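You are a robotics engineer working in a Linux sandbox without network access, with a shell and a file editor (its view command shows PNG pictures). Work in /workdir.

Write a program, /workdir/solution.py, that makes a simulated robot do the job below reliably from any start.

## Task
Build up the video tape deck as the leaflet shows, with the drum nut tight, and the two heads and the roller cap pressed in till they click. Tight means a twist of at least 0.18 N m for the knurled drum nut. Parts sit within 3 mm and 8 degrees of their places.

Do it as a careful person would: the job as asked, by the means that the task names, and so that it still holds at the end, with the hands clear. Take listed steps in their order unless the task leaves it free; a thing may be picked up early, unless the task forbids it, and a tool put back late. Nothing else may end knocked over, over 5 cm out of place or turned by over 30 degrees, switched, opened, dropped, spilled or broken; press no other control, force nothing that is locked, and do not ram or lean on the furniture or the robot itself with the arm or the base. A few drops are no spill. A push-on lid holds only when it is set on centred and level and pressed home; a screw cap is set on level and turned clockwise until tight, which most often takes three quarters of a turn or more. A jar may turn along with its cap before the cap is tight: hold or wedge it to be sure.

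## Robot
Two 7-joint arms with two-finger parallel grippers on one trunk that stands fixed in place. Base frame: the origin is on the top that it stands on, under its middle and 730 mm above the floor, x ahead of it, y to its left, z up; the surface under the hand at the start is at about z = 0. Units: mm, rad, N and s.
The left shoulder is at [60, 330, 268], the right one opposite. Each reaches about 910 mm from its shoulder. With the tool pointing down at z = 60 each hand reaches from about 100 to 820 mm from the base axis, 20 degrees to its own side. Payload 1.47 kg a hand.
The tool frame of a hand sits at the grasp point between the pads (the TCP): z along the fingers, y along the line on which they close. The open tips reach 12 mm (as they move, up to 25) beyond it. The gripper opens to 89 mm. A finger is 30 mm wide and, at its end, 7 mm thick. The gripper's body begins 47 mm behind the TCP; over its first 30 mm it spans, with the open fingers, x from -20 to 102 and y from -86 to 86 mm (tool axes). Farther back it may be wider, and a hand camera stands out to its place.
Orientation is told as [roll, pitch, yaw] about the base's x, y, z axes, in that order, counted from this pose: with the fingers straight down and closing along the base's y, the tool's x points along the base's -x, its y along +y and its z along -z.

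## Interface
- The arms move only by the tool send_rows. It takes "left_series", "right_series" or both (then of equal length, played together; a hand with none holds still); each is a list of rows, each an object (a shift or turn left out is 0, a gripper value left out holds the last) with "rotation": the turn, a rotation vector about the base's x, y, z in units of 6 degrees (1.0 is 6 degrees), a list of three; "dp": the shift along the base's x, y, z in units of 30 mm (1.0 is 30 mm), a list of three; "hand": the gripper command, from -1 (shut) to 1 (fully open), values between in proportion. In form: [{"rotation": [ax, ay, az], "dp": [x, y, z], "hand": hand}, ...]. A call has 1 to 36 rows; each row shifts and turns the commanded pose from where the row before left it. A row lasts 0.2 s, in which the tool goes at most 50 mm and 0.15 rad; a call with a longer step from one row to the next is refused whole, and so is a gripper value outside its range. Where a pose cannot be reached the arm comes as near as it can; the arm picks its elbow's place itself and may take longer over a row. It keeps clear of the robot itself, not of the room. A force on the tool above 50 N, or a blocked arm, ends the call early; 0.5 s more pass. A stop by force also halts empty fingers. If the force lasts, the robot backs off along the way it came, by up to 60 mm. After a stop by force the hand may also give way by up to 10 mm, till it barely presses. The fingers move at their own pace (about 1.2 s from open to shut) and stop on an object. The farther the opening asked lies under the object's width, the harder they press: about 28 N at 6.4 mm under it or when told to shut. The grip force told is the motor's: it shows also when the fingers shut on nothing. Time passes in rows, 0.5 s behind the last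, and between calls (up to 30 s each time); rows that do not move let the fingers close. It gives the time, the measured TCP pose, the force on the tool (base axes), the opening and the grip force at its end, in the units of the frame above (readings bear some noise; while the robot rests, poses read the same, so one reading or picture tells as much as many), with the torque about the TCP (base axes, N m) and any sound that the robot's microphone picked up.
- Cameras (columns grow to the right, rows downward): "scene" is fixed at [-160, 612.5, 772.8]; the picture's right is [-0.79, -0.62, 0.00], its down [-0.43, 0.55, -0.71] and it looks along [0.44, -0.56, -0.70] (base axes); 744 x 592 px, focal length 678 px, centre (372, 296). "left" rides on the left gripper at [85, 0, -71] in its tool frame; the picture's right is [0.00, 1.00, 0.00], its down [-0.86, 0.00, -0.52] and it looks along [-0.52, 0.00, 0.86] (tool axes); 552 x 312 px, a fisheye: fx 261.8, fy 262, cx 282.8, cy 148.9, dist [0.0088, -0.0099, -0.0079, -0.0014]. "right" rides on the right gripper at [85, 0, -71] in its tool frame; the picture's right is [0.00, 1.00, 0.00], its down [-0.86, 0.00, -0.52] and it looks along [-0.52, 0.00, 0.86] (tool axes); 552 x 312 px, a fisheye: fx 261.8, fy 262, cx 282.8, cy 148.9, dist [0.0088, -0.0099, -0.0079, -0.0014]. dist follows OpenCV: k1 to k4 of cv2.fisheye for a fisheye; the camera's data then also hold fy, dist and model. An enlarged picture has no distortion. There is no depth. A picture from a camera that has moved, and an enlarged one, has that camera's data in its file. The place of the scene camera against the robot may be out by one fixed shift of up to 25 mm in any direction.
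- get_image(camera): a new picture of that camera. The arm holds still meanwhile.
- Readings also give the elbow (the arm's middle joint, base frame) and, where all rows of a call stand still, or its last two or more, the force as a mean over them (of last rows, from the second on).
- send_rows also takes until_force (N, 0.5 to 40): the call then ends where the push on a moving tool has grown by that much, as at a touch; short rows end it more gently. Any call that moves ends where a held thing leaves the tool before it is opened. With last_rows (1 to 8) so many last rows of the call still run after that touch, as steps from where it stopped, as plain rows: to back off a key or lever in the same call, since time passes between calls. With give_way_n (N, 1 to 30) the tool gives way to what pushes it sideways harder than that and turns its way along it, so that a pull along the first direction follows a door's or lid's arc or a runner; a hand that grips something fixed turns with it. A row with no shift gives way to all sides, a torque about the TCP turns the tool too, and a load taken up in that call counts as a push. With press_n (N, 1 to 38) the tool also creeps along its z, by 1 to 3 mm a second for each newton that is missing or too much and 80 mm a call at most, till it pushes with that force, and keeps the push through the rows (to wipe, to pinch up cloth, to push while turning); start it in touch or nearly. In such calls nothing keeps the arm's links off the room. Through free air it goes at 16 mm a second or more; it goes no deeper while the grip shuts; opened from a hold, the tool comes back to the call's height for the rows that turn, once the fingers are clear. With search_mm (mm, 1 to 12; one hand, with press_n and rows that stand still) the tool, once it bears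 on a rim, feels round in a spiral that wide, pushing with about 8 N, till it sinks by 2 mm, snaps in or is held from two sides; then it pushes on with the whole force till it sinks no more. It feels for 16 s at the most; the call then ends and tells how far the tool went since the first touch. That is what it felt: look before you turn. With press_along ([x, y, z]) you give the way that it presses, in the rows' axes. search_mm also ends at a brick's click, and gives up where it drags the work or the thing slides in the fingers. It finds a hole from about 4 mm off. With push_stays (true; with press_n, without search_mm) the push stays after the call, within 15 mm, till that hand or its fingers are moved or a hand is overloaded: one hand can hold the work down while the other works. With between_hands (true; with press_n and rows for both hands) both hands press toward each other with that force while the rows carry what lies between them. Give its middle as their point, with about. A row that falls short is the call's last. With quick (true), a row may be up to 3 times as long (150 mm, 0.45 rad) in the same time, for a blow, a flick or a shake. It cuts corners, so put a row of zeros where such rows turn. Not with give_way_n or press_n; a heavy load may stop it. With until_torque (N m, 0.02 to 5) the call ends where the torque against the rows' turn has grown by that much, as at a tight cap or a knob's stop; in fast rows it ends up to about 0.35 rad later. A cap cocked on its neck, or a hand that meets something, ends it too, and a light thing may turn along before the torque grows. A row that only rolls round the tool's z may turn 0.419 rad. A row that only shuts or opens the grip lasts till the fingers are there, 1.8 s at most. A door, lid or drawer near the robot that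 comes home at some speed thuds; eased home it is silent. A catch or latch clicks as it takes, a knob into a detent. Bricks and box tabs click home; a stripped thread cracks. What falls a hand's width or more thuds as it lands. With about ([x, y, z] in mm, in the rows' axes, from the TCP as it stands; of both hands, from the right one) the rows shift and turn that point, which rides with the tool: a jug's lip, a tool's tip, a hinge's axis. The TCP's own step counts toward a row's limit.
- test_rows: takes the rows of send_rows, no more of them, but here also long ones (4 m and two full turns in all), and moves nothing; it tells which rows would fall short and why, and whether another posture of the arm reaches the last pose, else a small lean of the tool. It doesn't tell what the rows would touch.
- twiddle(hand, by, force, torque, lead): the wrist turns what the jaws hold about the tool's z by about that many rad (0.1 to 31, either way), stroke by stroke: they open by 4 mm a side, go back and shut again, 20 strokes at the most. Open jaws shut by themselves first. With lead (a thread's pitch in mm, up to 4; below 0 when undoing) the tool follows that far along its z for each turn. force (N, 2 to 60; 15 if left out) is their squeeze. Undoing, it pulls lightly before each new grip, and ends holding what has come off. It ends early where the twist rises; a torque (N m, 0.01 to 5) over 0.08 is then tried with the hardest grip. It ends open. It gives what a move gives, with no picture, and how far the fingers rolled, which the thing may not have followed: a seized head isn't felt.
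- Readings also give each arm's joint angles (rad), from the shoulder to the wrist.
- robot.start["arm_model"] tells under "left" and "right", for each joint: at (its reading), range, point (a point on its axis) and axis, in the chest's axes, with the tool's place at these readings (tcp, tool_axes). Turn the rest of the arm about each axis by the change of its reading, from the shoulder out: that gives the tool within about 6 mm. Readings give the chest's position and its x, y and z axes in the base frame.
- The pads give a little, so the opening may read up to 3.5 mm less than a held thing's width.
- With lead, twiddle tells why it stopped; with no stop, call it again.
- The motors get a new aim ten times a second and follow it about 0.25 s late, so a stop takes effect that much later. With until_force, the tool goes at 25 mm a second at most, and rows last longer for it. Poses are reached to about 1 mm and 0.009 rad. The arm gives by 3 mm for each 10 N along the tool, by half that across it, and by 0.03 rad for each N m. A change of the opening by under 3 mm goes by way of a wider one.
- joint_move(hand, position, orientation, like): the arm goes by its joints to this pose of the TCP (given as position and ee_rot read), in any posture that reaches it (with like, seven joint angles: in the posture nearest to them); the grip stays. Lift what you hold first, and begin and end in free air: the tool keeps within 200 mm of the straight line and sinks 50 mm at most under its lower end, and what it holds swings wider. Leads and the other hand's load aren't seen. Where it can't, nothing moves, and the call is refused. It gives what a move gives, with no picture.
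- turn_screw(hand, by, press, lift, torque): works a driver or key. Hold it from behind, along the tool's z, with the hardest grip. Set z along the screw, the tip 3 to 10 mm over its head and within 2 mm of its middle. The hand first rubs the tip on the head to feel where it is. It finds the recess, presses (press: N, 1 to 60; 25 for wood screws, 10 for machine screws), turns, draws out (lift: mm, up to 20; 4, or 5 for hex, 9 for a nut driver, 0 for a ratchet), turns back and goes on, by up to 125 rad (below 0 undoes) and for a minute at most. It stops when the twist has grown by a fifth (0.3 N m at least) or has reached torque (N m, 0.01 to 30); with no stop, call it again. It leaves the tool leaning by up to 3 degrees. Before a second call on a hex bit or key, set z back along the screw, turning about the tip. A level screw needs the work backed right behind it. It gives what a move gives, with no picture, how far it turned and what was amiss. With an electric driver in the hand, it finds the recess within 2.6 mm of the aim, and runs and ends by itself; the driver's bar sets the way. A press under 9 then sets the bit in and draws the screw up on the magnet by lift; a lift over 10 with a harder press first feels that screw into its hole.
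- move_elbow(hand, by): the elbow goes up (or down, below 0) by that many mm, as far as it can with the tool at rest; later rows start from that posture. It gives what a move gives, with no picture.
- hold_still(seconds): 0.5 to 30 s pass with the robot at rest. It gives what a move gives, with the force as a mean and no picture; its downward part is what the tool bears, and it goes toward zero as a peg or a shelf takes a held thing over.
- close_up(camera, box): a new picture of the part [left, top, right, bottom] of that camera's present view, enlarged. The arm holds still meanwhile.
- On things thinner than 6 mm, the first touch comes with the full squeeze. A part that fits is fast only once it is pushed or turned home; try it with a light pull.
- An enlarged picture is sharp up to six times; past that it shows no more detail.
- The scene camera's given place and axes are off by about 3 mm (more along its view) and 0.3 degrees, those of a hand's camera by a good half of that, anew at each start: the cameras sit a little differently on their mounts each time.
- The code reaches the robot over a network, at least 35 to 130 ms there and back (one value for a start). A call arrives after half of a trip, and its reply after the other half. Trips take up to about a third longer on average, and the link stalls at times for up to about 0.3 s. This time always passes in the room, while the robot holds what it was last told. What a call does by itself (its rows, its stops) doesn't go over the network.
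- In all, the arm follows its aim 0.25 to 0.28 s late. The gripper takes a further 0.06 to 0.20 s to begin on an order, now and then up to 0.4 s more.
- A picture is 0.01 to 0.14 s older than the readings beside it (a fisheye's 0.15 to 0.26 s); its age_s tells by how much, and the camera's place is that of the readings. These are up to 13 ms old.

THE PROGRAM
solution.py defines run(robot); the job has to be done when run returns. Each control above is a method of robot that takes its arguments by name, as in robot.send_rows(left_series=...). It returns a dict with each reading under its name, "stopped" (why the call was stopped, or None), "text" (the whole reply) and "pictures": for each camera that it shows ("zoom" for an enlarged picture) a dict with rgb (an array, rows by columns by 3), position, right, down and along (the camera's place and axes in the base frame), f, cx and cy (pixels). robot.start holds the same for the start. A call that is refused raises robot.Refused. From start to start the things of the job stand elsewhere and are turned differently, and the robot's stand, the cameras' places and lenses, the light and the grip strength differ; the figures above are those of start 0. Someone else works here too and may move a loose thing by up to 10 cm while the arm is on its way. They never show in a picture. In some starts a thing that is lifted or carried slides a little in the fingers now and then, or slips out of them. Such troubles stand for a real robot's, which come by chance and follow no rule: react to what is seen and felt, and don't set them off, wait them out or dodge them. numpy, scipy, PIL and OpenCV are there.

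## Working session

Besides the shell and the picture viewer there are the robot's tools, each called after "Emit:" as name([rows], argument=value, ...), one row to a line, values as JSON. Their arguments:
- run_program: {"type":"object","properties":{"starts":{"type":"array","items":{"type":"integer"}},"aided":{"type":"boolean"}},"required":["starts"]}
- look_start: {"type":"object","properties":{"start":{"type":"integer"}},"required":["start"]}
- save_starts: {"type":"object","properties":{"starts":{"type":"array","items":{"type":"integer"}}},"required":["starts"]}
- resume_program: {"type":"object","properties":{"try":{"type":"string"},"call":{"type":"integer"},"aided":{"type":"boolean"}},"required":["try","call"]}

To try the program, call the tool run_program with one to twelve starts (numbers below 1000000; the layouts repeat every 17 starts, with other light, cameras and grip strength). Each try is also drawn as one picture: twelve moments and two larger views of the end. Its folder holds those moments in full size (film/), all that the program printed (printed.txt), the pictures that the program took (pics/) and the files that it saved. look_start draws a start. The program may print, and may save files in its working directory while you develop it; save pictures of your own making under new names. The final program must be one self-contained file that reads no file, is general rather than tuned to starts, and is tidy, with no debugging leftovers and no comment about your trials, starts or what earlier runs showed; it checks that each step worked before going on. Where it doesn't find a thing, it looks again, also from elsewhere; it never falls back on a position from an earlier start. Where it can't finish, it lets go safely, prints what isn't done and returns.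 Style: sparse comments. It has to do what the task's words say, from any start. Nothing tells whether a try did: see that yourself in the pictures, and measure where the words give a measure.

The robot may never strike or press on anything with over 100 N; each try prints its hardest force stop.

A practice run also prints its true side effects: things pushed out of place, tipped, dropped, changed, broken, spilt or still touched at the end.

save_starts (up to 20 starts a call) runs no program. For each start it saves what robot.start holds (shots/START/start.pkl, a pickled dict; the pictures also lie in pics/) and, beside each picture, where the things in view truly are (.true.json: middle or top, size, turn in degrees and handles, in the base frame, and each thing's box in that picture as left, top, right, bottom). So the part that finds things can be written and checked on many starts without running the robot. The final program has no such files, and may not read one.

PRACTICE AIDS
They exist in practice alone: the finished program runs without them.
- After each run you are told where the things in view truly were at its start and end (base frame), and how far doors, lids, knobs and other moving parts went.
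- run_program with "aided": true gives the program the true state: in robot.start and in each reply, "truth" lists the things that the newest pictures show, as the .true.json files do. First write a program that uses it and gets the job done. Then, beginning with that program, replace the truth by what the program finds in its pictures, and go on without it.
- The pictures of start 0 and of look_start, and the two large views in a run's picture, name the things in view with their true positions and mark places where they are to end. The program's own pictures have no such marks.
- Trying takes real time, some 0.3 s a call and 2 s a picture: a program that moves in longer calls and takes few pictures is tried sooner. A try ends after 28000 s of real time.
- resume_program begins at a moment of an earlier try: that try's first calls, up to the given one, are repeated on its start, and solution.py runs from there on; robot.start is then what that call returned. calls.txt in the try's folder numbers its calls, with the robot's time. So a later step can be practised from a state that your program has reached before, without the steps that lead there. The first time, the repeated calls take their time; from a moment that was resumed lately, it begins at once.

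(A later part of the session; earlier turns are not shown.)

```bash
cd /workdir; wc -l src/*.py; cat src/j_job.py
```

```text
    79 src/a_head.py
   265 src/b_shape.py
   119 src/c_model.py
   263 src/d_arm.py
   226 src/e_hand.py
   122 src/f_room.py
   156 src/g_find.py
   212 src/h_cell.py
   206 src/i_grasp.py
   403 src/j_job.py
  2051 total
# ---------------------------------------------------------------- the job

NUDGES = (0, 0), (0, 0), (.8, 0), (-.8, 0), (0, .7), (0, -.7), (1.6, 0), (-1.6, 0)
NUT_PITCH, NUT_TORQUES = 1.25, (.27, .22, .2)
FALLBACKS = {'seat': ['seat', 'seat', 'stand'], 'stand': ['stand', 'move'], 'lay': ['lay', 'move'], 'move': ['move']}


class Job(Cell):
    """Takes the parts to the deck one by one."""

    def __init__(self, robot):
        super().__init__(robot)
        self.errands = []

    def build(self):
        self.draw_in()
        for _ in range(3):
            for part in self.parts:
                if not part.fitted:
                    self.fit_part(part)
            if self.check_deck():
                return

    def fit_part(self, part):
        for _ in range(16):
            self.play = 1.
            try:
                if self.holding():
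                    self.run_errand(part)
                else:
                    self.pick(part)
                if part.fitted:
                    return
            except (Trouble, self.robot.Refused) as trouble:
                print(f'{part.name}: {trouble}')
                self.back_off()
        raise Trouble(f'the {part.name} could not be fitted')

    def run_errand(self, part):
        errand = self.errands.pop(0) if self.errands else 'back'
        if errand == 'seat':
            self.place(part)
        else:
            self.set_down(part, errand)

    def finish(self):
        """Puts down what is still held, and takes the hands clear."""
        for step in (self.put_back, self.put_straight_down, self.park_both):
            try:
                step()
            except (Trouble, self.robot.Refused) as trouble:
                print(trouble)
                self.back_off()

    def put_back(self):
        if self.holding():
            self.set_down(self.hand.part, 'back')

    def put_straight_down(self):
        hand = self.hand
        if self.holding():
            hand.glide(shifted(hand.aim, -UP * hand.aim[2, 3]), 5, until_force=3)
            self.let_go(hand.width + 10)
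            hand.rise()

    def holding(self):
        hand = self.hand
        if hand.part and abs(hand.width + 1.5 - hand.hold.width) > 4.5:
            hand.part.lose(hand.tool[:3, 3])
            hand.part = None
        return hand.part is not None

    def check_grip(self):
        if not self.holding():
            raise Trouble('it is not between the fingers')

    def back_off(self):
        """Gets the hand back into free air after a mishap, with its part if that comes along easily."""
        hand = self.hand
        self.command('hold_still', seconds=1.5)
        for attempt in range(3):
            if not self.holding() and hand.read('finger_force') > 5:
                hand.grip(min(hand.width + 10, 89))
            try:
                return hand.rise()
            except Trouble:
                if self.holding() and attempt:
                    self.let_go(hand.width + 10)

    def let_go(self, opening):
        hand = self.hand
        hand.part.T, hand.part = hand.tool @ hand.held, None
        hand.grip(opening)

    def find(self, part):
        """Finds the loose part and gives close pictures of it."""
        for attempt in range(-1, 10):
            if part.T is None and attempt >= 0:
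                self.search(part, attempt)
            for hand in self.hands_for(part.middle()) if part.T is not None else ():
                try:
                    self.use(hand)
                    views = self.inspect(part)
                except Trouble:
                    continue
                if views:
                    return views
                break
            else:
                part.T = None
        raise Trouble('it is not found')

    def pick(self, part):
        """Takes the part up with the hand and hold that serve best."""
        views = self.find(part)
        if self.on_seat(part):
            return self.confirm(part, not part.clicks)
        cost, choice = self.choose_grip(part)
        if cost > 28 + 6 * part.moves:
            self.play = .25
            cost, choice = self.choose_grip(part)
        if not choice:
            raise Trouble('there is no way to grip it')
        errand, hand, plan = choice
        self.errands = list(FALLBACKS[errand])
        self.use(hand)
        self.take(part, views, *plan)

    def choose_grip(self, part):
        hands = self.hands_for(part.middle())
        choices = [(cost + 1.5 * k, errand, hand) for errand, cost in errands(part) for k, hand in enumerate(hands)]
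        best = np.inf, None
        for extra, errand, hand in sorted(choices, key=lambda choice: choice[0]):
            if best[0] > extra + 6:
                cost, *plan = plan_grip(self, self.use(hand), part, errand)
                best = min(best, (cost + extra, (errand, hand, plan)), key=lambda choice: choice[0])
        return best

    def on_seat(self, part):
        off = part.middle() - part.middle(self.room.deck @ part.seat)
        return not part.screws and np.hypot(*off[:2]) < 2 and off[2] < 4 and min(lean(part.T), np.pi - lean(part.T)) < .1

    def take(self, part, views, reach, options):
        hand, hold = self.hand, reach.hold
        hand.grip(hold.width + WIDE)
        part.failed_grips.append((hand, reach.grips[min(options, key=lambda option: option[0])[1]]))
        k = hand.travel(options)
        part.T, part.failed_grips[-1] = reach.poses[k], (hand, reach.grips[k])
        if reach.openings[k] < hold.width + WIDE:
            hand.grip(reach.openings[k])
        hand.creep(before(part.T @ hold.T, hold))
        view = hand.look(part.middle(), 3 * part.bulk + 30)
        flat = laid_flat(part, part.T, self.room)[1] < .01
        slack = [1, 1, .05, .001, .001, .001 if part.round else .03] if flat else [1, 1, 1, .03, .03, .03]
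        if support(part.shape, fit(part.shape, part.T, [view], slack), [view]) < .55 * support(part.shape, part.T, views):
            raise Trouble('it is no longer where it was')
        part.T = fit(part.shape, part.T, views + [view], slack, (.8, .6, .45, .3, .3))
        hand.settle(before(part.T @ hold.T, hold), 1)
        part.handled = True
        hand.creep(part.T @ hold.T)
        hand.grip(0)
        if abs(hand.width + 1.5 - hold.width) > 4.5:
            raise Trouble('the fingers did not get hold of it')
        off = apply(inverse(hand.tool), part.middle()) - part.middle(inverse(hold.T))
        hand.part, hand.hold, hand.held = part, hold, shifted(inverse(hold.T), off * [1, 0, 1])
        part.not_at, part.failed_grips = [], part.failed_grips[:-1]
        hand.rise()
        self.check_grip()

    def carry(self, part, goals, costs, sweeps=(0.,)):
        """Brings the held part over one of these poses; gives its number, the opening to let go with, and the sweep."""
        hand, solids = self.hand, self.obstacles(part)
        hold = Hold(part, inverse(hand.held), hand.hold.width, 0, 0)
        choices = []
        for extra, sweep in enumerate(sweeps if len(goals) else ()):
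            reach = Reach(hand, part, hold, goals, costs, solids, sweep, 6)
            options = reach.options(True, hand.toll())
            if options:
                choices.append((with_toll(options, hand.toll())[0][0] + 4 * extra, reach, options))
        if not choices:
            raise Trouble('there is no way to put it down as it is held')
        _, reach, options = min(choices, key=lambda choice: choice[0])
        k = hand.travel(options)
        self.check_grip()
        return k, reach.openings[k], reach.sweep

    def see_held(self, view):
        """Corrects the part's pose in the hand, as it may have slid down along the pads; tells whether it is seen."""
        hand = self.hand
        part, tool = hand.part, hand.tool
        across = tool[:3, 1]
        ahead = unit(np.cross(across, UP))
        axes = np.c_[ahead, across, np.cross(ahead, across)]
        poses = [fit(part.shape, shifted(tool @ hand.held, -slide * axes[:, 2]), [view], [.15, .05, 2, .002, .015, .002],
                     (1.5, 1.1, .8, .6, .45, .3, .3), axes) for slide in range(0, 15, 2)]
        shares = [support(part.shape, T, [view]) * (.8 if k else 1) for k, T in enumerate(poses)]
        log('   held', rel(hand.held, inverse(tool) @ poses[0], 1), [rel(hand.held, inverse(tool) @ poses[1 + np.argmax(shares[1:])], 1)], np.array(shares))  # DEV
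        seen = max(shares) > .35 * part.crisp
        if seen:
            hand.held = inverse(tool) @ poses[np.argmax(shares)]
        view.covers.append((part.shape, tool @ hand.held))
        return seen

    def see_deck(self, view):
        """Corrects the deck's pose, and tells whether the picture bears it out."""
        room = self.room
        stayed = fit_flat(room.assembly, room.deck, [view], (1.5, 1.1, .8, .6, .45, .3, .3), .6)
        moved = fit_flat(room.assembly, room.deck, [view])
        (share, count), (moved_share, _) = (edge_support(room.assembly, T, view) for T in (stayed, moved))
        log('   deck', rel(room.deck, stayed), '%.2f %d' % (share, count), rel(room.deck, moved), '%.2f' % moved_share)  # DEV
        if count < 40:
            return True
        if max(share, moved_share) < .36:
            return False
        room.deck = moved if moved_share > share + .06 else stayed
        return True

    def sight(self, part):
        """Looks at the held part and the deck under it."""
        hand = self.hand
        view = hand.look((apply(hand.tool @ hand.held, [0, 0, 0]) + apply(self.room.deck, part.seat[:3, 3])) / 2,
                         170 if self.height(part) < part.entry + 10 else 220)
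        self.check_grip()
        if not self.see_held(view):
            raise Trouble('it is not seen in the hand')
        return self.see_deck(view)

    def place(self, part):
        hand = self.hand
        for _ in range(3):
            k, opening, sweep = self.carry(part, *goals_for(self, part, 'seat'), NUT_STROKES if part.screws else (0.,))
            if self.sight(part):
                break
            self.find_deck()
        else:
            raise Trouble('the deck is not seen under it')
        clicked = self.thread(part, part.spins[k])
        if part.screws:
            self.screw(part, sweep)
        self.let_go(opening)
        hand.rise()
        self.confirm(part, clicked or not part.clicks)

    def height(self, part):
        """How far the held part is above its seat."""
        return (self.hand.tool @ self.hand.held)[2, 3] - part.seat[2, 3]

    def thread(self, part, spin):
        """Lowers the held part onto its post or into its socket, and pushes it home; tells whether it has clicked."""
        hand = self.hand

        def over(height):
            return shifted(self.room.deck @ part.seat @ spin @ inverse(hand.held), UP * height)

        for aside in NUDGES:
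            hand.creep(over(part.entry + 6))
            if not self.sight(part):
                raise Trouble('the deck is no longer seen under it')
            along = unit(np.cross(hand.tool[:3, 1], UP))
            hand.settle(shifted(over(part.entry + 3), aside[0] * along + aside[1] * np.cross(UP, along)))
            hand.press(3, 8 + int(part.entry / 3))
            log('   in', aside, 'height %.1f of %.1f' % (self.height(part), part.entry), hand.tool[:2, 3] - over(0)[:2, 3])  # DEV
            self.check_grip()
            if self.height(part) < part.entry - 1.2:
                clicked = not part.screws and self.push_home(part)
                if clicked or part.screws or self.height(part) < part.entry * .6:
                    return clicked
            hand.glide(shifted(hand.aim, 3 * UP))
        raise Trouble('it does not go on')

    def push_home(self, part):
        for force in (6, 10, 14, 18) if part.clicks else (4, 7):
            if not part.clicks and self.height(part) < 1:
                break
            clicked = self.hand.press(force)
            log('   push', force, 'height %.1f' % self.height(part), clicked)  # DEV
            if clicked:
                return True
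        return False

    def screw(self, part, sweep):
        """Runs the nut down, stroke by stroke, and tightens it."""
        hand = self.hand
        first, start = self.height(part), hand.aim[:3, :3]
        centre = apply(self.room.deck, part.seat[:3, 3]) - start @ hand.held[:3, 3]

        def grip_anew(height):
            hand.grip(hand.hold.width + 8)
            hand.glide(pose(centre + UP * height, start), sweep=.14)
            hand.settle(pose(centre + UP * height, start), .7)
            hand.grip(0)
            self.check_grip()

        hand.glide(shifted(hand.aim, .5 * UP))
        for stroke in range(int(10 * 2 * np.pi / sweep)):
            height = max(first - stroke * sweep / (2 * np.pi) * NUT_PITCH, 0)
            if stroke:
                grip_anew(height)
            lower = pose(centre + UP * max(height - sweep / (2 * np.pi) * NUT_PITCH, 0), start)
            if hand.glide(rolled(lower, -sweep), sweep=.07, until_torque=.1):
                log('   stop at stroke', stroke, 'height', height)  # DEV
                if height > 2.5:
                    continue
                for torque in NUT_TORQUES:
                    grip_anew(0)
                    stopped = hand.glide(rolled(hand.aim, -min(sweep, 1.2)), sweep=.035, until_torque=torque)
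                    log('   tighten', torque, stopped, wrap(heading(hand.tool) - heading(pose(R=start))))  # DEV
                    if stopped:
                        return
        raise Trouble('it does not come tight')

    def seat_error(self, part, view):
        """How far above its seat the picture shows the part, or None if it doesn't show it there."""
        seat = self.room.deck @ part.seat
        poses = [fit(part.shape, shifted(seat, UP * z), [view], [.3, .3, 5, .02, .02, .03]) for z in np.arange(0, part.entry + 1, 3.5)]
        shares = [np.divide(*evidence(part, T, view))[0] for T in poses]
        edges = [support(part.shape, T, [view]) / part.crisp for T in poses]
        k = np.argmax((np.maximum(shares, 0) + .3) * edges)
        log('   seat', rel(seat, poses[k]), 'share %.2f edges %.2f' % (shares[k], edges[k]))  # DEV
        return poses[k][2, 3] - seat[2, 3] if edges[k] > (.55 if shares[k] > .3 else .8) else None

    def confirm(self, part, done):
        """Checks that the part sits home, and presses it with the fingertips if it doesn't."""
        hand, middle = self.hand, part.middle(self.room.deck @ part.seat)
        for attempt in range(3):
            error = self.seat_error(part, hand.look(middle, 140))
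            if error is None:
                choices = [(230, a * DEG, 58 * DEG, 0) for a in range(0, 360, 20)]
                error = self.seat_error(part, self.view(middle, 140, choices, self.obstacles(part)))
            if error is None:
                raise Trouble('it is not seen on its seat')
            if error < 1.5 and (done or attempt == 2):
                return self.set_fitted(part, True)
            if part.screws:
                break
            done |= self.press_on(part, error)
        raise Trouble('it does not sit home')

    def set_fitted(self, part, fitted):
        part.fitted, part.T = fitted, self.room.deck @ part.seat
        self.room.assembly = deck_shape(True, [p for p in self.parts if p.fitted])

    def press_on(self, part, height):
        """Presses on the part's top with the shut fingers; tells whether it clicked."""
        hand = self.hand
        hand.grip(0)
        top = apply(self.room.deck @ part.seat, [0, 0, part.height + height + tip_reach(0)])
        touches = np.array([pose(top, rot_z(heading(self.room.deck) + a * DEG) @ DOWN) for a in range(0, 360, 30)])
        solids, balls = self.obstacles(part), hand.balls()
        costs = np.maximum(5 - hand_gap(solids, balls, touches), 0)
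        paths = np.array([[raised(T, balls), T] for T in touches])
        k = hand.travel(hand.options(paths, costs, solids, balls[balls[:, 3] > 12], hand.toll()))
        hand.creep(shifted(touches[k], 4 * UP))
        hand.press(3, 8)
        clicked = any(hand.press(force) for force in ((10, 16, 24, 32) if part.clicks else (6, 10)))
        hand.glide(shifted(hand.aim, 5 * UP))
        hand.grip(60)
        hand.rise()
        return clicked

    def check_deck(self):
        """Looks over the built deck; a part that doesn't show on its seat counts as not fitted."""
        room, views = self.room, []
        for azimuth in (0, 120, 240):
            choices = [(290, (azimuth + a) * DEG, e * DEG, abs(a) / 30 + (e - 66) / 12) for a in range(-60, 61, 30) for e in (66, 78, 90)]
            views.append(self.view(apply(room.deck, [0, 0, PLATE + 15]), 300, choices))
        room.deck = fit_flat(room.assembly, room.deck, views)
        for part in self.parts:
            for view in views:
                view.covers = view.covers[:1] + self.things(part)
            T = fit(part.shape, room.deck @ part.seat, views, [.3, .3, .5, .01, .01, .02], (1, .7, .5, .4))
            log('   final', part.name, '%.2f' % (support(part.shape, T, views) / part.crisp))  # DEV
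            if support(part.shape, T, views) < .4 * part.crisp and part.name != 'lower drum':
                self.set_fitted(part, False)
        return all(part.fitted for part in self.parts)

    def set_down(self, part, errand):
        """Puts the held part on a free place, to be gripped anew."""
        hand = self.hand
        goals, costs = goals_for(self, part, errand)
        k, opening, _ = self.carry(part, goals, costs)
        self.see_held(hand.look(part.middle(hand.tool @ hand.held), 3 * part.bulk + 30))
        goal = goals[k] @ inverse(hand.held)
        hand.glide(shifted(goal, 4 * UP), 5, .04, until_force=4)
        if np.linalg.norm((hand.tool - goal)[:3, 3]) > 14:
            raise Trouble('something is in its way')
        hand.press(2, 5)
        hand.glide(shifted(hand.aim, .3 * UP))
        self.let_go(opening)
        part.moves += 1
        hand.creep(before(hand.aim, hand.hold))
        hand.rise()


def run(robot):
    job = Job(robot)
    try:
        job.build()
    except (Trouble, robot.Refused) as trouble:
        print(trouble)
    job.finish()
    missing = [part.name for part in job.parts if not part.fitted]
    print('not done: ' + ', '.join(missing) if missing else 'the deck is built')
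```

```bash
cd /workdir; cat src/h_cell.py; cat src/c_model.py
```

```text
# ---------------------------------------------------------------- looking round

class Cell:
    """The robot, and what it knows of the room and the parts."""

    def __init__(self, robot):
        self.robot, self.reading, self.resting = robot, robot.start, False
        self.room, self.parts, self.surveys, self.overview = Room(), parts_in_order(), 0, []
        self.hands = [Hand(self, 'left'), Hand(self, 'right')]
        self.hands[0].other, self.hands[1].other = self.hands[::-1]
        self.hand, self.play = self.hands[1], 1.

    def command(self, name, **arguments):
        self.reading, self.resting = getattr(self.robot, name)(**arguments), name == 'hold_still'
        return self.reading

    def rest(self):
        if not self.resting:
            self.command('hold_still', seconds=.5)

    def park(self, hand):
        if not hand.parked:
            side = np.sign(hand.arm.shoulder[1])
            hand.travel(hand.free_options([pose((x, side * y, 520), rot_z(a * DEG) @ DOWN)
                                           for x, y in ((230, 380), (300, 350)) for a in range(0, 360, 45)]))
            hand.parked = True

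    def park_both(self):
        try:
            self.park(self.hand)
        except Trouble:
            self.park(self.hand.other)
            self.park(self.hand)
        self.park(self.hand.other)

    def draw_in(self):
        """Parks the arms at the start, when the walls are only known to be beyond them."""
        for hand in self.hands:
            (centres,), radii, _ = hand.arm.balls(hand.q, hand.balls())
            self.room.left = max(self.room.left, (centres[:, 1] + radii)[centres[:, 2] - radii < SHELF_TOP].max() + 10)
            self.room.right = min(self.room.right, (centres[:, 1] - radii).min() - 10)
        self.park_both()
        self.room = Room()

    def use(self, hand):
        """Makes this the working hand; the other one gets out of the way."""
        self.park(hand.other)
        self.hand = hand
        return hand

    def hands_for(self, point):
        return sorted(self.hands, key=lambda hand: abs(point[1] - hand.arm.shoulder[1]) - 150 * (hand is self.hand))

    def things(self, but=None):
        """Shapes and poses of the deck's fittings and of the parts that stand about or are fitted."""
        parts = [(p.shape, self.room.deck @ p.seat if p.fitted else p.T) for p in self.parts if p is not but]
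        return [(FITTINGS, self.room.deck)] + [(shape, T) for shape, T in parts if T is not None]

    def obstacles(self, but=None):
        solids = self.room.solids()
        for board in self.room.boards:
            solids.add_box((-110, -150, 0), (110, 150, BOARD_TOP), board)
        solids.add_box((-135, -100, 0), (135, 100, PLATE), self.room.deck)
        for shape, T in self.things(but):
            solids.add_shape(shape, T)
        return solids

    def view(self, target, size, choices, solids=Solids()):
        """A picture of target from the best of these (distance, azimuth, elevation, cost)."""
        self.hand.travel(self.hand.view_options(target, min(size, 380 if size > 200 else 60), choices, solids))
        return self.hand.look(target, size)

    def tiles(self, points):
        """Wide pictures from above these points, as far as the working hand gets there."""
        choices = [(distance, a * DEG, elevation * DEG, cost) for a in range(0, 360, 90)
                   for distance, elevation, cost in ((400, 90, 0), (420, 78, .4), (450, 66, 1.2))]
        views = []
        for x, y in points:
            try:
                views.append(self.view(np.array([x, y, 10.]), 380, choices))
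            except Trouble:
                continue
        if not views:
            raise Trouble('the hand gets to no place to look from')
        return views

    def survey(self):
        """Looks over the whole table, each time from other places, for the boards, the deck and the loose parts."""
        shift = circle(35 * min(self.surveys, 1), 5)[2 * self.surveys % 5]
        points = [(170, 350), (170, 110), (470, 110), (470, 350)] + [(640, 340)] * min(self.surveys, 1)
        self.surveys += 1
        seen = {}
        for hand in (self.hand, self.hand.other):
            side = np.sign(self.use(hand).arm.shoulder[1])
            seen[hand] = self.tiles([(x + shift[0], side * y + shift[1]) for x, y in points])
            if not hand.calibrated:
                hand.mat = mat_colour(seen[hand])
            for view in seen[hand]:
                view.mat = hand.mat
        views = sum(seen.values(), [])
        if self.room.deck is None:
            self.room.measure(views)
        self.room.find_deck(views)
        for hand in (self.hand, self.hand.other):
            if not hand.calibrated:
                self.calibrate(self.use(hand))
                for view in seen[hand]:
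                    view.T = view.tool @ CAMERA_ON_TOOL @ hand.mount
        self.room.find_boards(views)
        self.overview = views
        self.find_parts([part for part in self.parts if not part.fitted])

    def find_parts(self, sought):
        """Looks for these parts in the latest wide pictures."""
        room = self.room
        for part in sought:
            part.T = None
        fixed = room.solids(-50, 52)
        for y0, y1 in (room.left - 16, room.left), (room.right, room.right + 14):
            fixed.add_box((-200, y0, 0), (900, y1, 70))
        if not any(part.handled for part in sought):
            fixed.add_box((-135, -100, 0), (135, 100, PLATE), room.deck)
        for view in self.overview:
            view.covers, view.maps = view.covers[:1] + [(fixed, np.eye(4))] + self.things(), {}
        free = (fixed.distance(np.dstack([PLAN_X, PLAN_Y, 0 * PLAN_X + 20])) > 4) & (PLAN_X > room.back)
        for part in self.parts:
            if part.T is not None and not part.fitted:
                free &= ~near_on_plan(part.middle(), part.radius)
        share_out(sought, self.overview, room, free & (PLAN_Y < room.left - 22) & (PLAN_Y > room.right + 20))

    def search(self, part, attempt):
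        """Looks for a part: round where it was lost, then all over the table; in between, for the next best sighting."""
        if attempt < 2 and part.lost_at is not None:
            if attempt == 0:
                self.use(self.hands_for(part.lost_at)[0])
                self.overview = self.tiles(part.lost_at[:2] + circle(45, 2)[:, :2])
            self.find_parts([part])
        elif attempt % 3 == 2 or not self.overview:
            self.survey()
        else:
            self.find_parts([part])

    def find_deck(self):
        """Looks for the deck round the place where it was."""
        self.room.find_deck(self.tiles(self.room.deck[:2, 3] + circle(70, 3)[:, :2]))

    def calibrate(self, hand):
        """Finds how the camera sits on the hand, from pictures of the deck from four sides."""
        for attempt in range(4):
            target, views = apply(self.room.deck, [0, 0, PLATE]), []
            for side in range(20 * attempt, 360, 90):
                choices = [((side + a) * DEG, e * DEG, abs(a) / 20 + (e - 62) / 10) for a in range(-60, 61, 20) for e in (62, 72, 82, 95)]
                hand.travel(hand.free_options([viewer(target, 270, a, e) for a, e, _ in choices], [c[2] for c in choices]))
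                views.append(hand.look(target, 300))
            deck, mount = fit_mount(self.room.assembly, self.room.deck, views)
            if min(support(self.room.assembly, deck, [view]) for view in views) > .42:
                self.room.deck, hand.mount, hand.calibrated = deck, mount, True
                return
            self.find_deck()
        raise Trouble('the camera cannot be matched to the deck')

    def inspect(self, part):
        """Settles a loose part's pose from two close pictures; gives these, or none if the part isn't there."""
        solids, views = self.obstacles(part), []
        point, reach = part.middle(), 12
        for heights in ((230, 88, 0), (260, 76, .6), (300, 64, 1.5)), ((220, 52, 0), (250, 60, .5), (300, 50, .8), (300, 70, 2)):
            choices = [(d, a * DEG, e * DEG, cost + self.view_cost(part, views, a * DEG, e * DEG))
                       for d, e, cost in heights for a in range(0, 360, 20)]
            views.append(self.view(point, 110, choices, solids))
            views[-1].covers += [(shape, T) for shape, T in self.things(part) if shape is FITTINGS or np.linalg.norm(T[:3, 3] - point) < 150]
            part.T, share, edges = pin_down(part, views, point, reach, self.room, 1)
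            if .2 < share < .62 and len(views) > 1:
                part.T, share, edges = pin_down(part, views, point, reach, self.room, 2)
            needed = part.crisp * (.2 + .2 * len(views)) * max(1 - .03 * len(part.not_at), .75)
            if share < .24 + .05 * len(views) or edges < needed or stands_free(part, part.T, views[0], self.room) < .3:
                part.not_at.append(point)
                part.lose(point)
                return []
            point, reach = part.middle(), 6
        return views

    @staticmethod
    def view_cost(part, views, azimuth, elevation):
        """A second picture should come from another side than the first, and show a head's marks."""
        if not views:
            return 0
        back = UP * np.sin(elevation) - np.array([np.cos(azimuth), np.sin(azimuth), 0]) * np.cos(elevation)
        first = unit(views[0].eye - part.middle())
        cost = max(30 - np.arccos(min(back @ first, 1)) / DEG, 0) / 5
        if not part.round:
            face = part.T[:3, np.ptp(part.shape.blocks[-1], axis=0).argmin()]
            cost += 10 * max(.55 - max(abs(face @ back), abs(face @ first)), 0)
        return cost


def fit_mount(shape, deck, views):
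    """The deck's pose and the camera's true seat on its mount, from views of the deck from several sides."""
    mount = np.eye(4)
    slack = np.array([50, 50, .02, 1e-4, 1e-4, 1, 2, 2, 3, .004, .004, .004])
    for reach in (5, 4, 4, 3, 3, 2, 2, 1.5, 1, .7, .5, .4, .3, .3):
        rows, sides = [np.diag(1 / slack)], [-np.r_[np.zeros(6), mount[:3, 3], turn_vector(mount[:3, :3])] / slack]
        for view in views:
            a, b, points = edge_equations(shape, deck, view, view.edges(shape, deck), reach)
            pull = a[:, :3] @ view.T[:3, :3]
            rows.append(np.c_[a, -pull, -np.cross(apply(inverse(view.T), points), pull)])
            sides.append(b)
        a = np.vstack(rows)
        step = np.linalg.solve(a.T @ a, a.T @ np.concatenate(sides))
        deck, mount = level(nudge(deck, step[:6])), mount @ pose(step[6:9], turn(step[9:]))
        for view in views:
            view.T = view.tool @ CAMERA_ON_TOOL @ mount
    return deck, mount
# ---------------------------------------------------------------- the deck and its parts

PLATE = 34.
POSTS = {  # x, y, radius and top of the collar, radius and top of the post
    'drum': (-22, 48, 24, 40, 4, 83), 'left guide': (-74, 22, 7, 39, 2, 60), 'right guide': (30, 14, 7, 39, 2, 60),
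    'pinch': (104, 68, 8, 39, 3, 70), 'capstan': (88.4, 62, 5, 38, 1.75, 66), 'large gear': (92, 2, 6, 37, 3, 56),
    'small gear': (92, -44, 6, 37, 3, 56), 'grey reel': (-72, -58, 6, 37, 2.5, 58), 'clutch wheel': (-27, -58, 6, 37, 3, 54),
    'black reel': (18, -58, 6, 37, 2.5, 58)}
SOCKETS = {'erase': (-108.3, 62, 7.2, 9.2), 'sound': (50, 74, 13.2, 9.2)}
SOCKET_TOP = 43.5


def deck_shape(with_plate, fitted=()):
    rounds = [(x, y, r, PLATE, top, 'brass') for x, y, r, top, _, _ in POSTS.values()]
    rounds += [(x, y, r, foot, top - 1.5, 'steel') for x, y, _, foot, r, top in POSTS.values()]
    blocks = [((-126.2, -30.3, PLATE + .3), (-103.9, 14, PLATE + 1.1), 'green')]
    blocks += [((-130.7, -95.7, PLATE - .8), (130.7, 95.7, PLATE), 'plate')] * with_plate
    for x, y, a, b in SOCKETS.values():
        for s in (-1, 1):
            x0, x1 = sorted((x + s * a, x + s * (a + 2.5)))
            y0, y1 = sorted((y + s * b, y + s * (b + 2.5)))
            blocks += [((x0, y - b - 2.5, PLATE), (x1, y + b + 2.5, SOCKET_TOP), 'black'),
                       ((x - a - 2.5, y0, PLATE), (x + a + 2.5, y1, SOCKET_TOP), 'black')]
    for part in fitted:
        x, y, z = seat = part.seat[:3, 3]
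        rounds += [(x, y, r, z + z0, z + z1, 'part') for _, _, r, z0, z1 in part.shape.rounds]
        blocks += [(*(block + seat), 'part') for block in part.shape.blocks[:1]]
    return Shape(rounds, blocks, gap=3)


def turned(body, tops=(), ends=()):
    """A round part: stacked (radius, z0, z1, colour), rings (radius, z, colour) on top faces and on both ends."""
    height = max(b[2] for b in body)
    rings = list(tops) + [(r, z, colour) for r, colour in ends for z in (0, height)]
    painted = [(r, z, z + .01 * (k + 1), colour) if z else (r, -.01 * (k + 1), 0, colour)
               for k, (r, z, colour) in enumerate(rings)]
    return Shape([(0, 0, *b) for b in list(body) + painted], gap=.9 + body[0][0] / 25)


def head(half, colour, bevel, face, marks):
    """A block with the same marks (half width, z0, z1) on both faces across the axis face."""
    blocks = [((-half[0], -half[1], 0), (*half, 30), colour)]
    for wide, z0, z1 in marks:
        for side in (-1, 1):
            low, high = np.array([-wide, -wide, z0]), np.array([wide, wide, z1])
            low[face], high[face] = side * half[face] + np.array([-.02, .02])
            blocks.append((low, high, 'mark'))
    return Shape(blocks=blocks, gap=1.3, bevel=bevel)


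class Part:
    """A part: its shape, where it is gripped (half widths, heights), and its seat and entry height on the deck."""

    def __init__(self, name, shape, half, zone, seat, entry, clicks=False, two_ended=False, screws=False):
        self.name, self.shape, self.half, self.zone = name, shape, np.ones(2) * half, zone
        self.seat, self.entry = pose(seat), entry - seat[2]
        self.clicks, self.two_ended, self.screws = clicks, two_ended, screws
        self.round = len(shape.rounds) > 0
        self.height = shape.points[:, 2].max()
        self.radius = np.hypot(*shape.points[:, :2].T).max()
        self.bulk = np.hypot(self.radius, self.height / 2)
        self.flip = pose((0, 0, self.height), rot_y(np.pi))
        self.spins = np.array([pose(R=rot_z(a * DEG)) for a in range(0, 360, 15 if self.round else 180)])
        self.crisp = .37 if 'gear' in name else .62  # the share of its edges that a good picture shows
        self.T, self.lost_at, self.fitted, self.handled = None, None, False, False
        self.not_at, self.failed_grips, self.moves = [], [], 0

    def lose(self, point):
        self.T, self.lost_at = None, point

    def middle(self, T=None):
        return apply(self.T if T is None else T, [0, 0, self.height / 2])

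    def resting(self, point, R):
        """The pose, turned by R, with the middle over point and the lowest edge at its height."""
        return pose([*(point - R[:, 2] * self.height / 2)[:2], point[2] - (self.shape.points @ R[2]).min()], R)


def parts_in_order():
    """The parts in the order of the leaflet's steps."""
    def on(post, above=0):
        x, y, _, collar, _, top = POSTS[post]
        return (x, y, collar + above), top

    def into(socket):
        return (*SOCKETS[socket][:2], PLATE), SOCKET_TOP

    def wheel(name, disc, hub, rings, hole):
        shape = turned([(disc[0], 0, *disc[1:]), (hub[0], disc[1], *hub[1:])], [(r, disc[1], c) for r, c in rings], [(hole, 'hole')])
        return Part(name, shape, hub[0], (11, hub[1]), *on(name))

    sound = head((13, 9), 'mirror', 1.8, 1, [(2., 13.2, 15.6), (2., 25.2, 27.6)])
    erase = head((7, 9), 'red', 1.3, 0, [(3., 13, 27.4)])
    lower = turned([(28.9, 0, 18, 'steel')], [(20, 18, 'amber'), (8.9, 18, 'steel')], [(4.4, 'hole')])
    upper = turned([(28.9, 0, 16, 'mirror')], [(24, 16, 'green'), (11, 16, 'mirror')], [(4.5, 'hole')])
    nut = turned([(7.5, 0, 4, 'brass'), (13.2, 4, 14, 'brass')], [], [(4.5, 'hole')])
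    pinch = turned([(10.8, 0, 22, 'black')], [], [(5.4, 'brass'), (3.5, 'hole')])
    cap = turned([(8, 0, 10.6, 'yellow'), (6.7, 10.6, 12, 'yellow')])
    guide = turned([(7.4, 0, 2.3, 'brass'), (6.5, 2.3, 22.7, 'ivory'), (7.4, 22.7, 25, 'brass')], [], [(3.3, 'hole')])
    return [
        Part('sound head', sound, (13, 9), (14, 30), *into('sound'), clicks=True),
        Part('erase head', erase, (7, 9), (14, 30), *into('erase'), clicks=True),
        Part('lower drum', lower, 29, (4, 18), *on('drum')),
        Part('head drum', upper, 29, (4, 16), *on('drum', 18)),
        Part('drum nut', nut, 13, (4, 14), *on('drum', 34), screws=True),
        Part('pinch roller', pinch, 11, (6, 22), *on('pinch'), two_ended=True),
        Part('roller cap', cap, 8, (3, 11), *on('pinch', 22), clicks=True),
        Part('guide roller', guide, 7.5, (8, 25), *on('left guide'), two_ended=True),
        Part('guide roller', guide, 7.5, (8, 25), *on('right guide'), two_ended=True),
        wheel('small gear', (16.7, 8, 'blue'), (7.9, 20, 'blue'), [(11, 'blue')], 3.3),
        wheel('large gear', (27.5, 8, 'ivory'), (7.9, 20, 'ivory'), [(22.2, 'ivory')], 3.3),
        wheel('clutch wheel', (19.3, 8.8, 'black'), (7.7, 20, 'orange'), [(15, 'orange')], 3.3),
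        wheel('black reel', (24.9, 8.3, 'black'), (8.3, 26, 'black'), [(19.9, 'steel'), (14, 'black')], 2.8),
        wheel('grey reel', (24.9, 8.3, 'grey'), (8.3, 26, 'grey'), [(19.9, 'steel'), (14, 'grey')], 2.8)]


FITTINGS = deck_shape(False)
```

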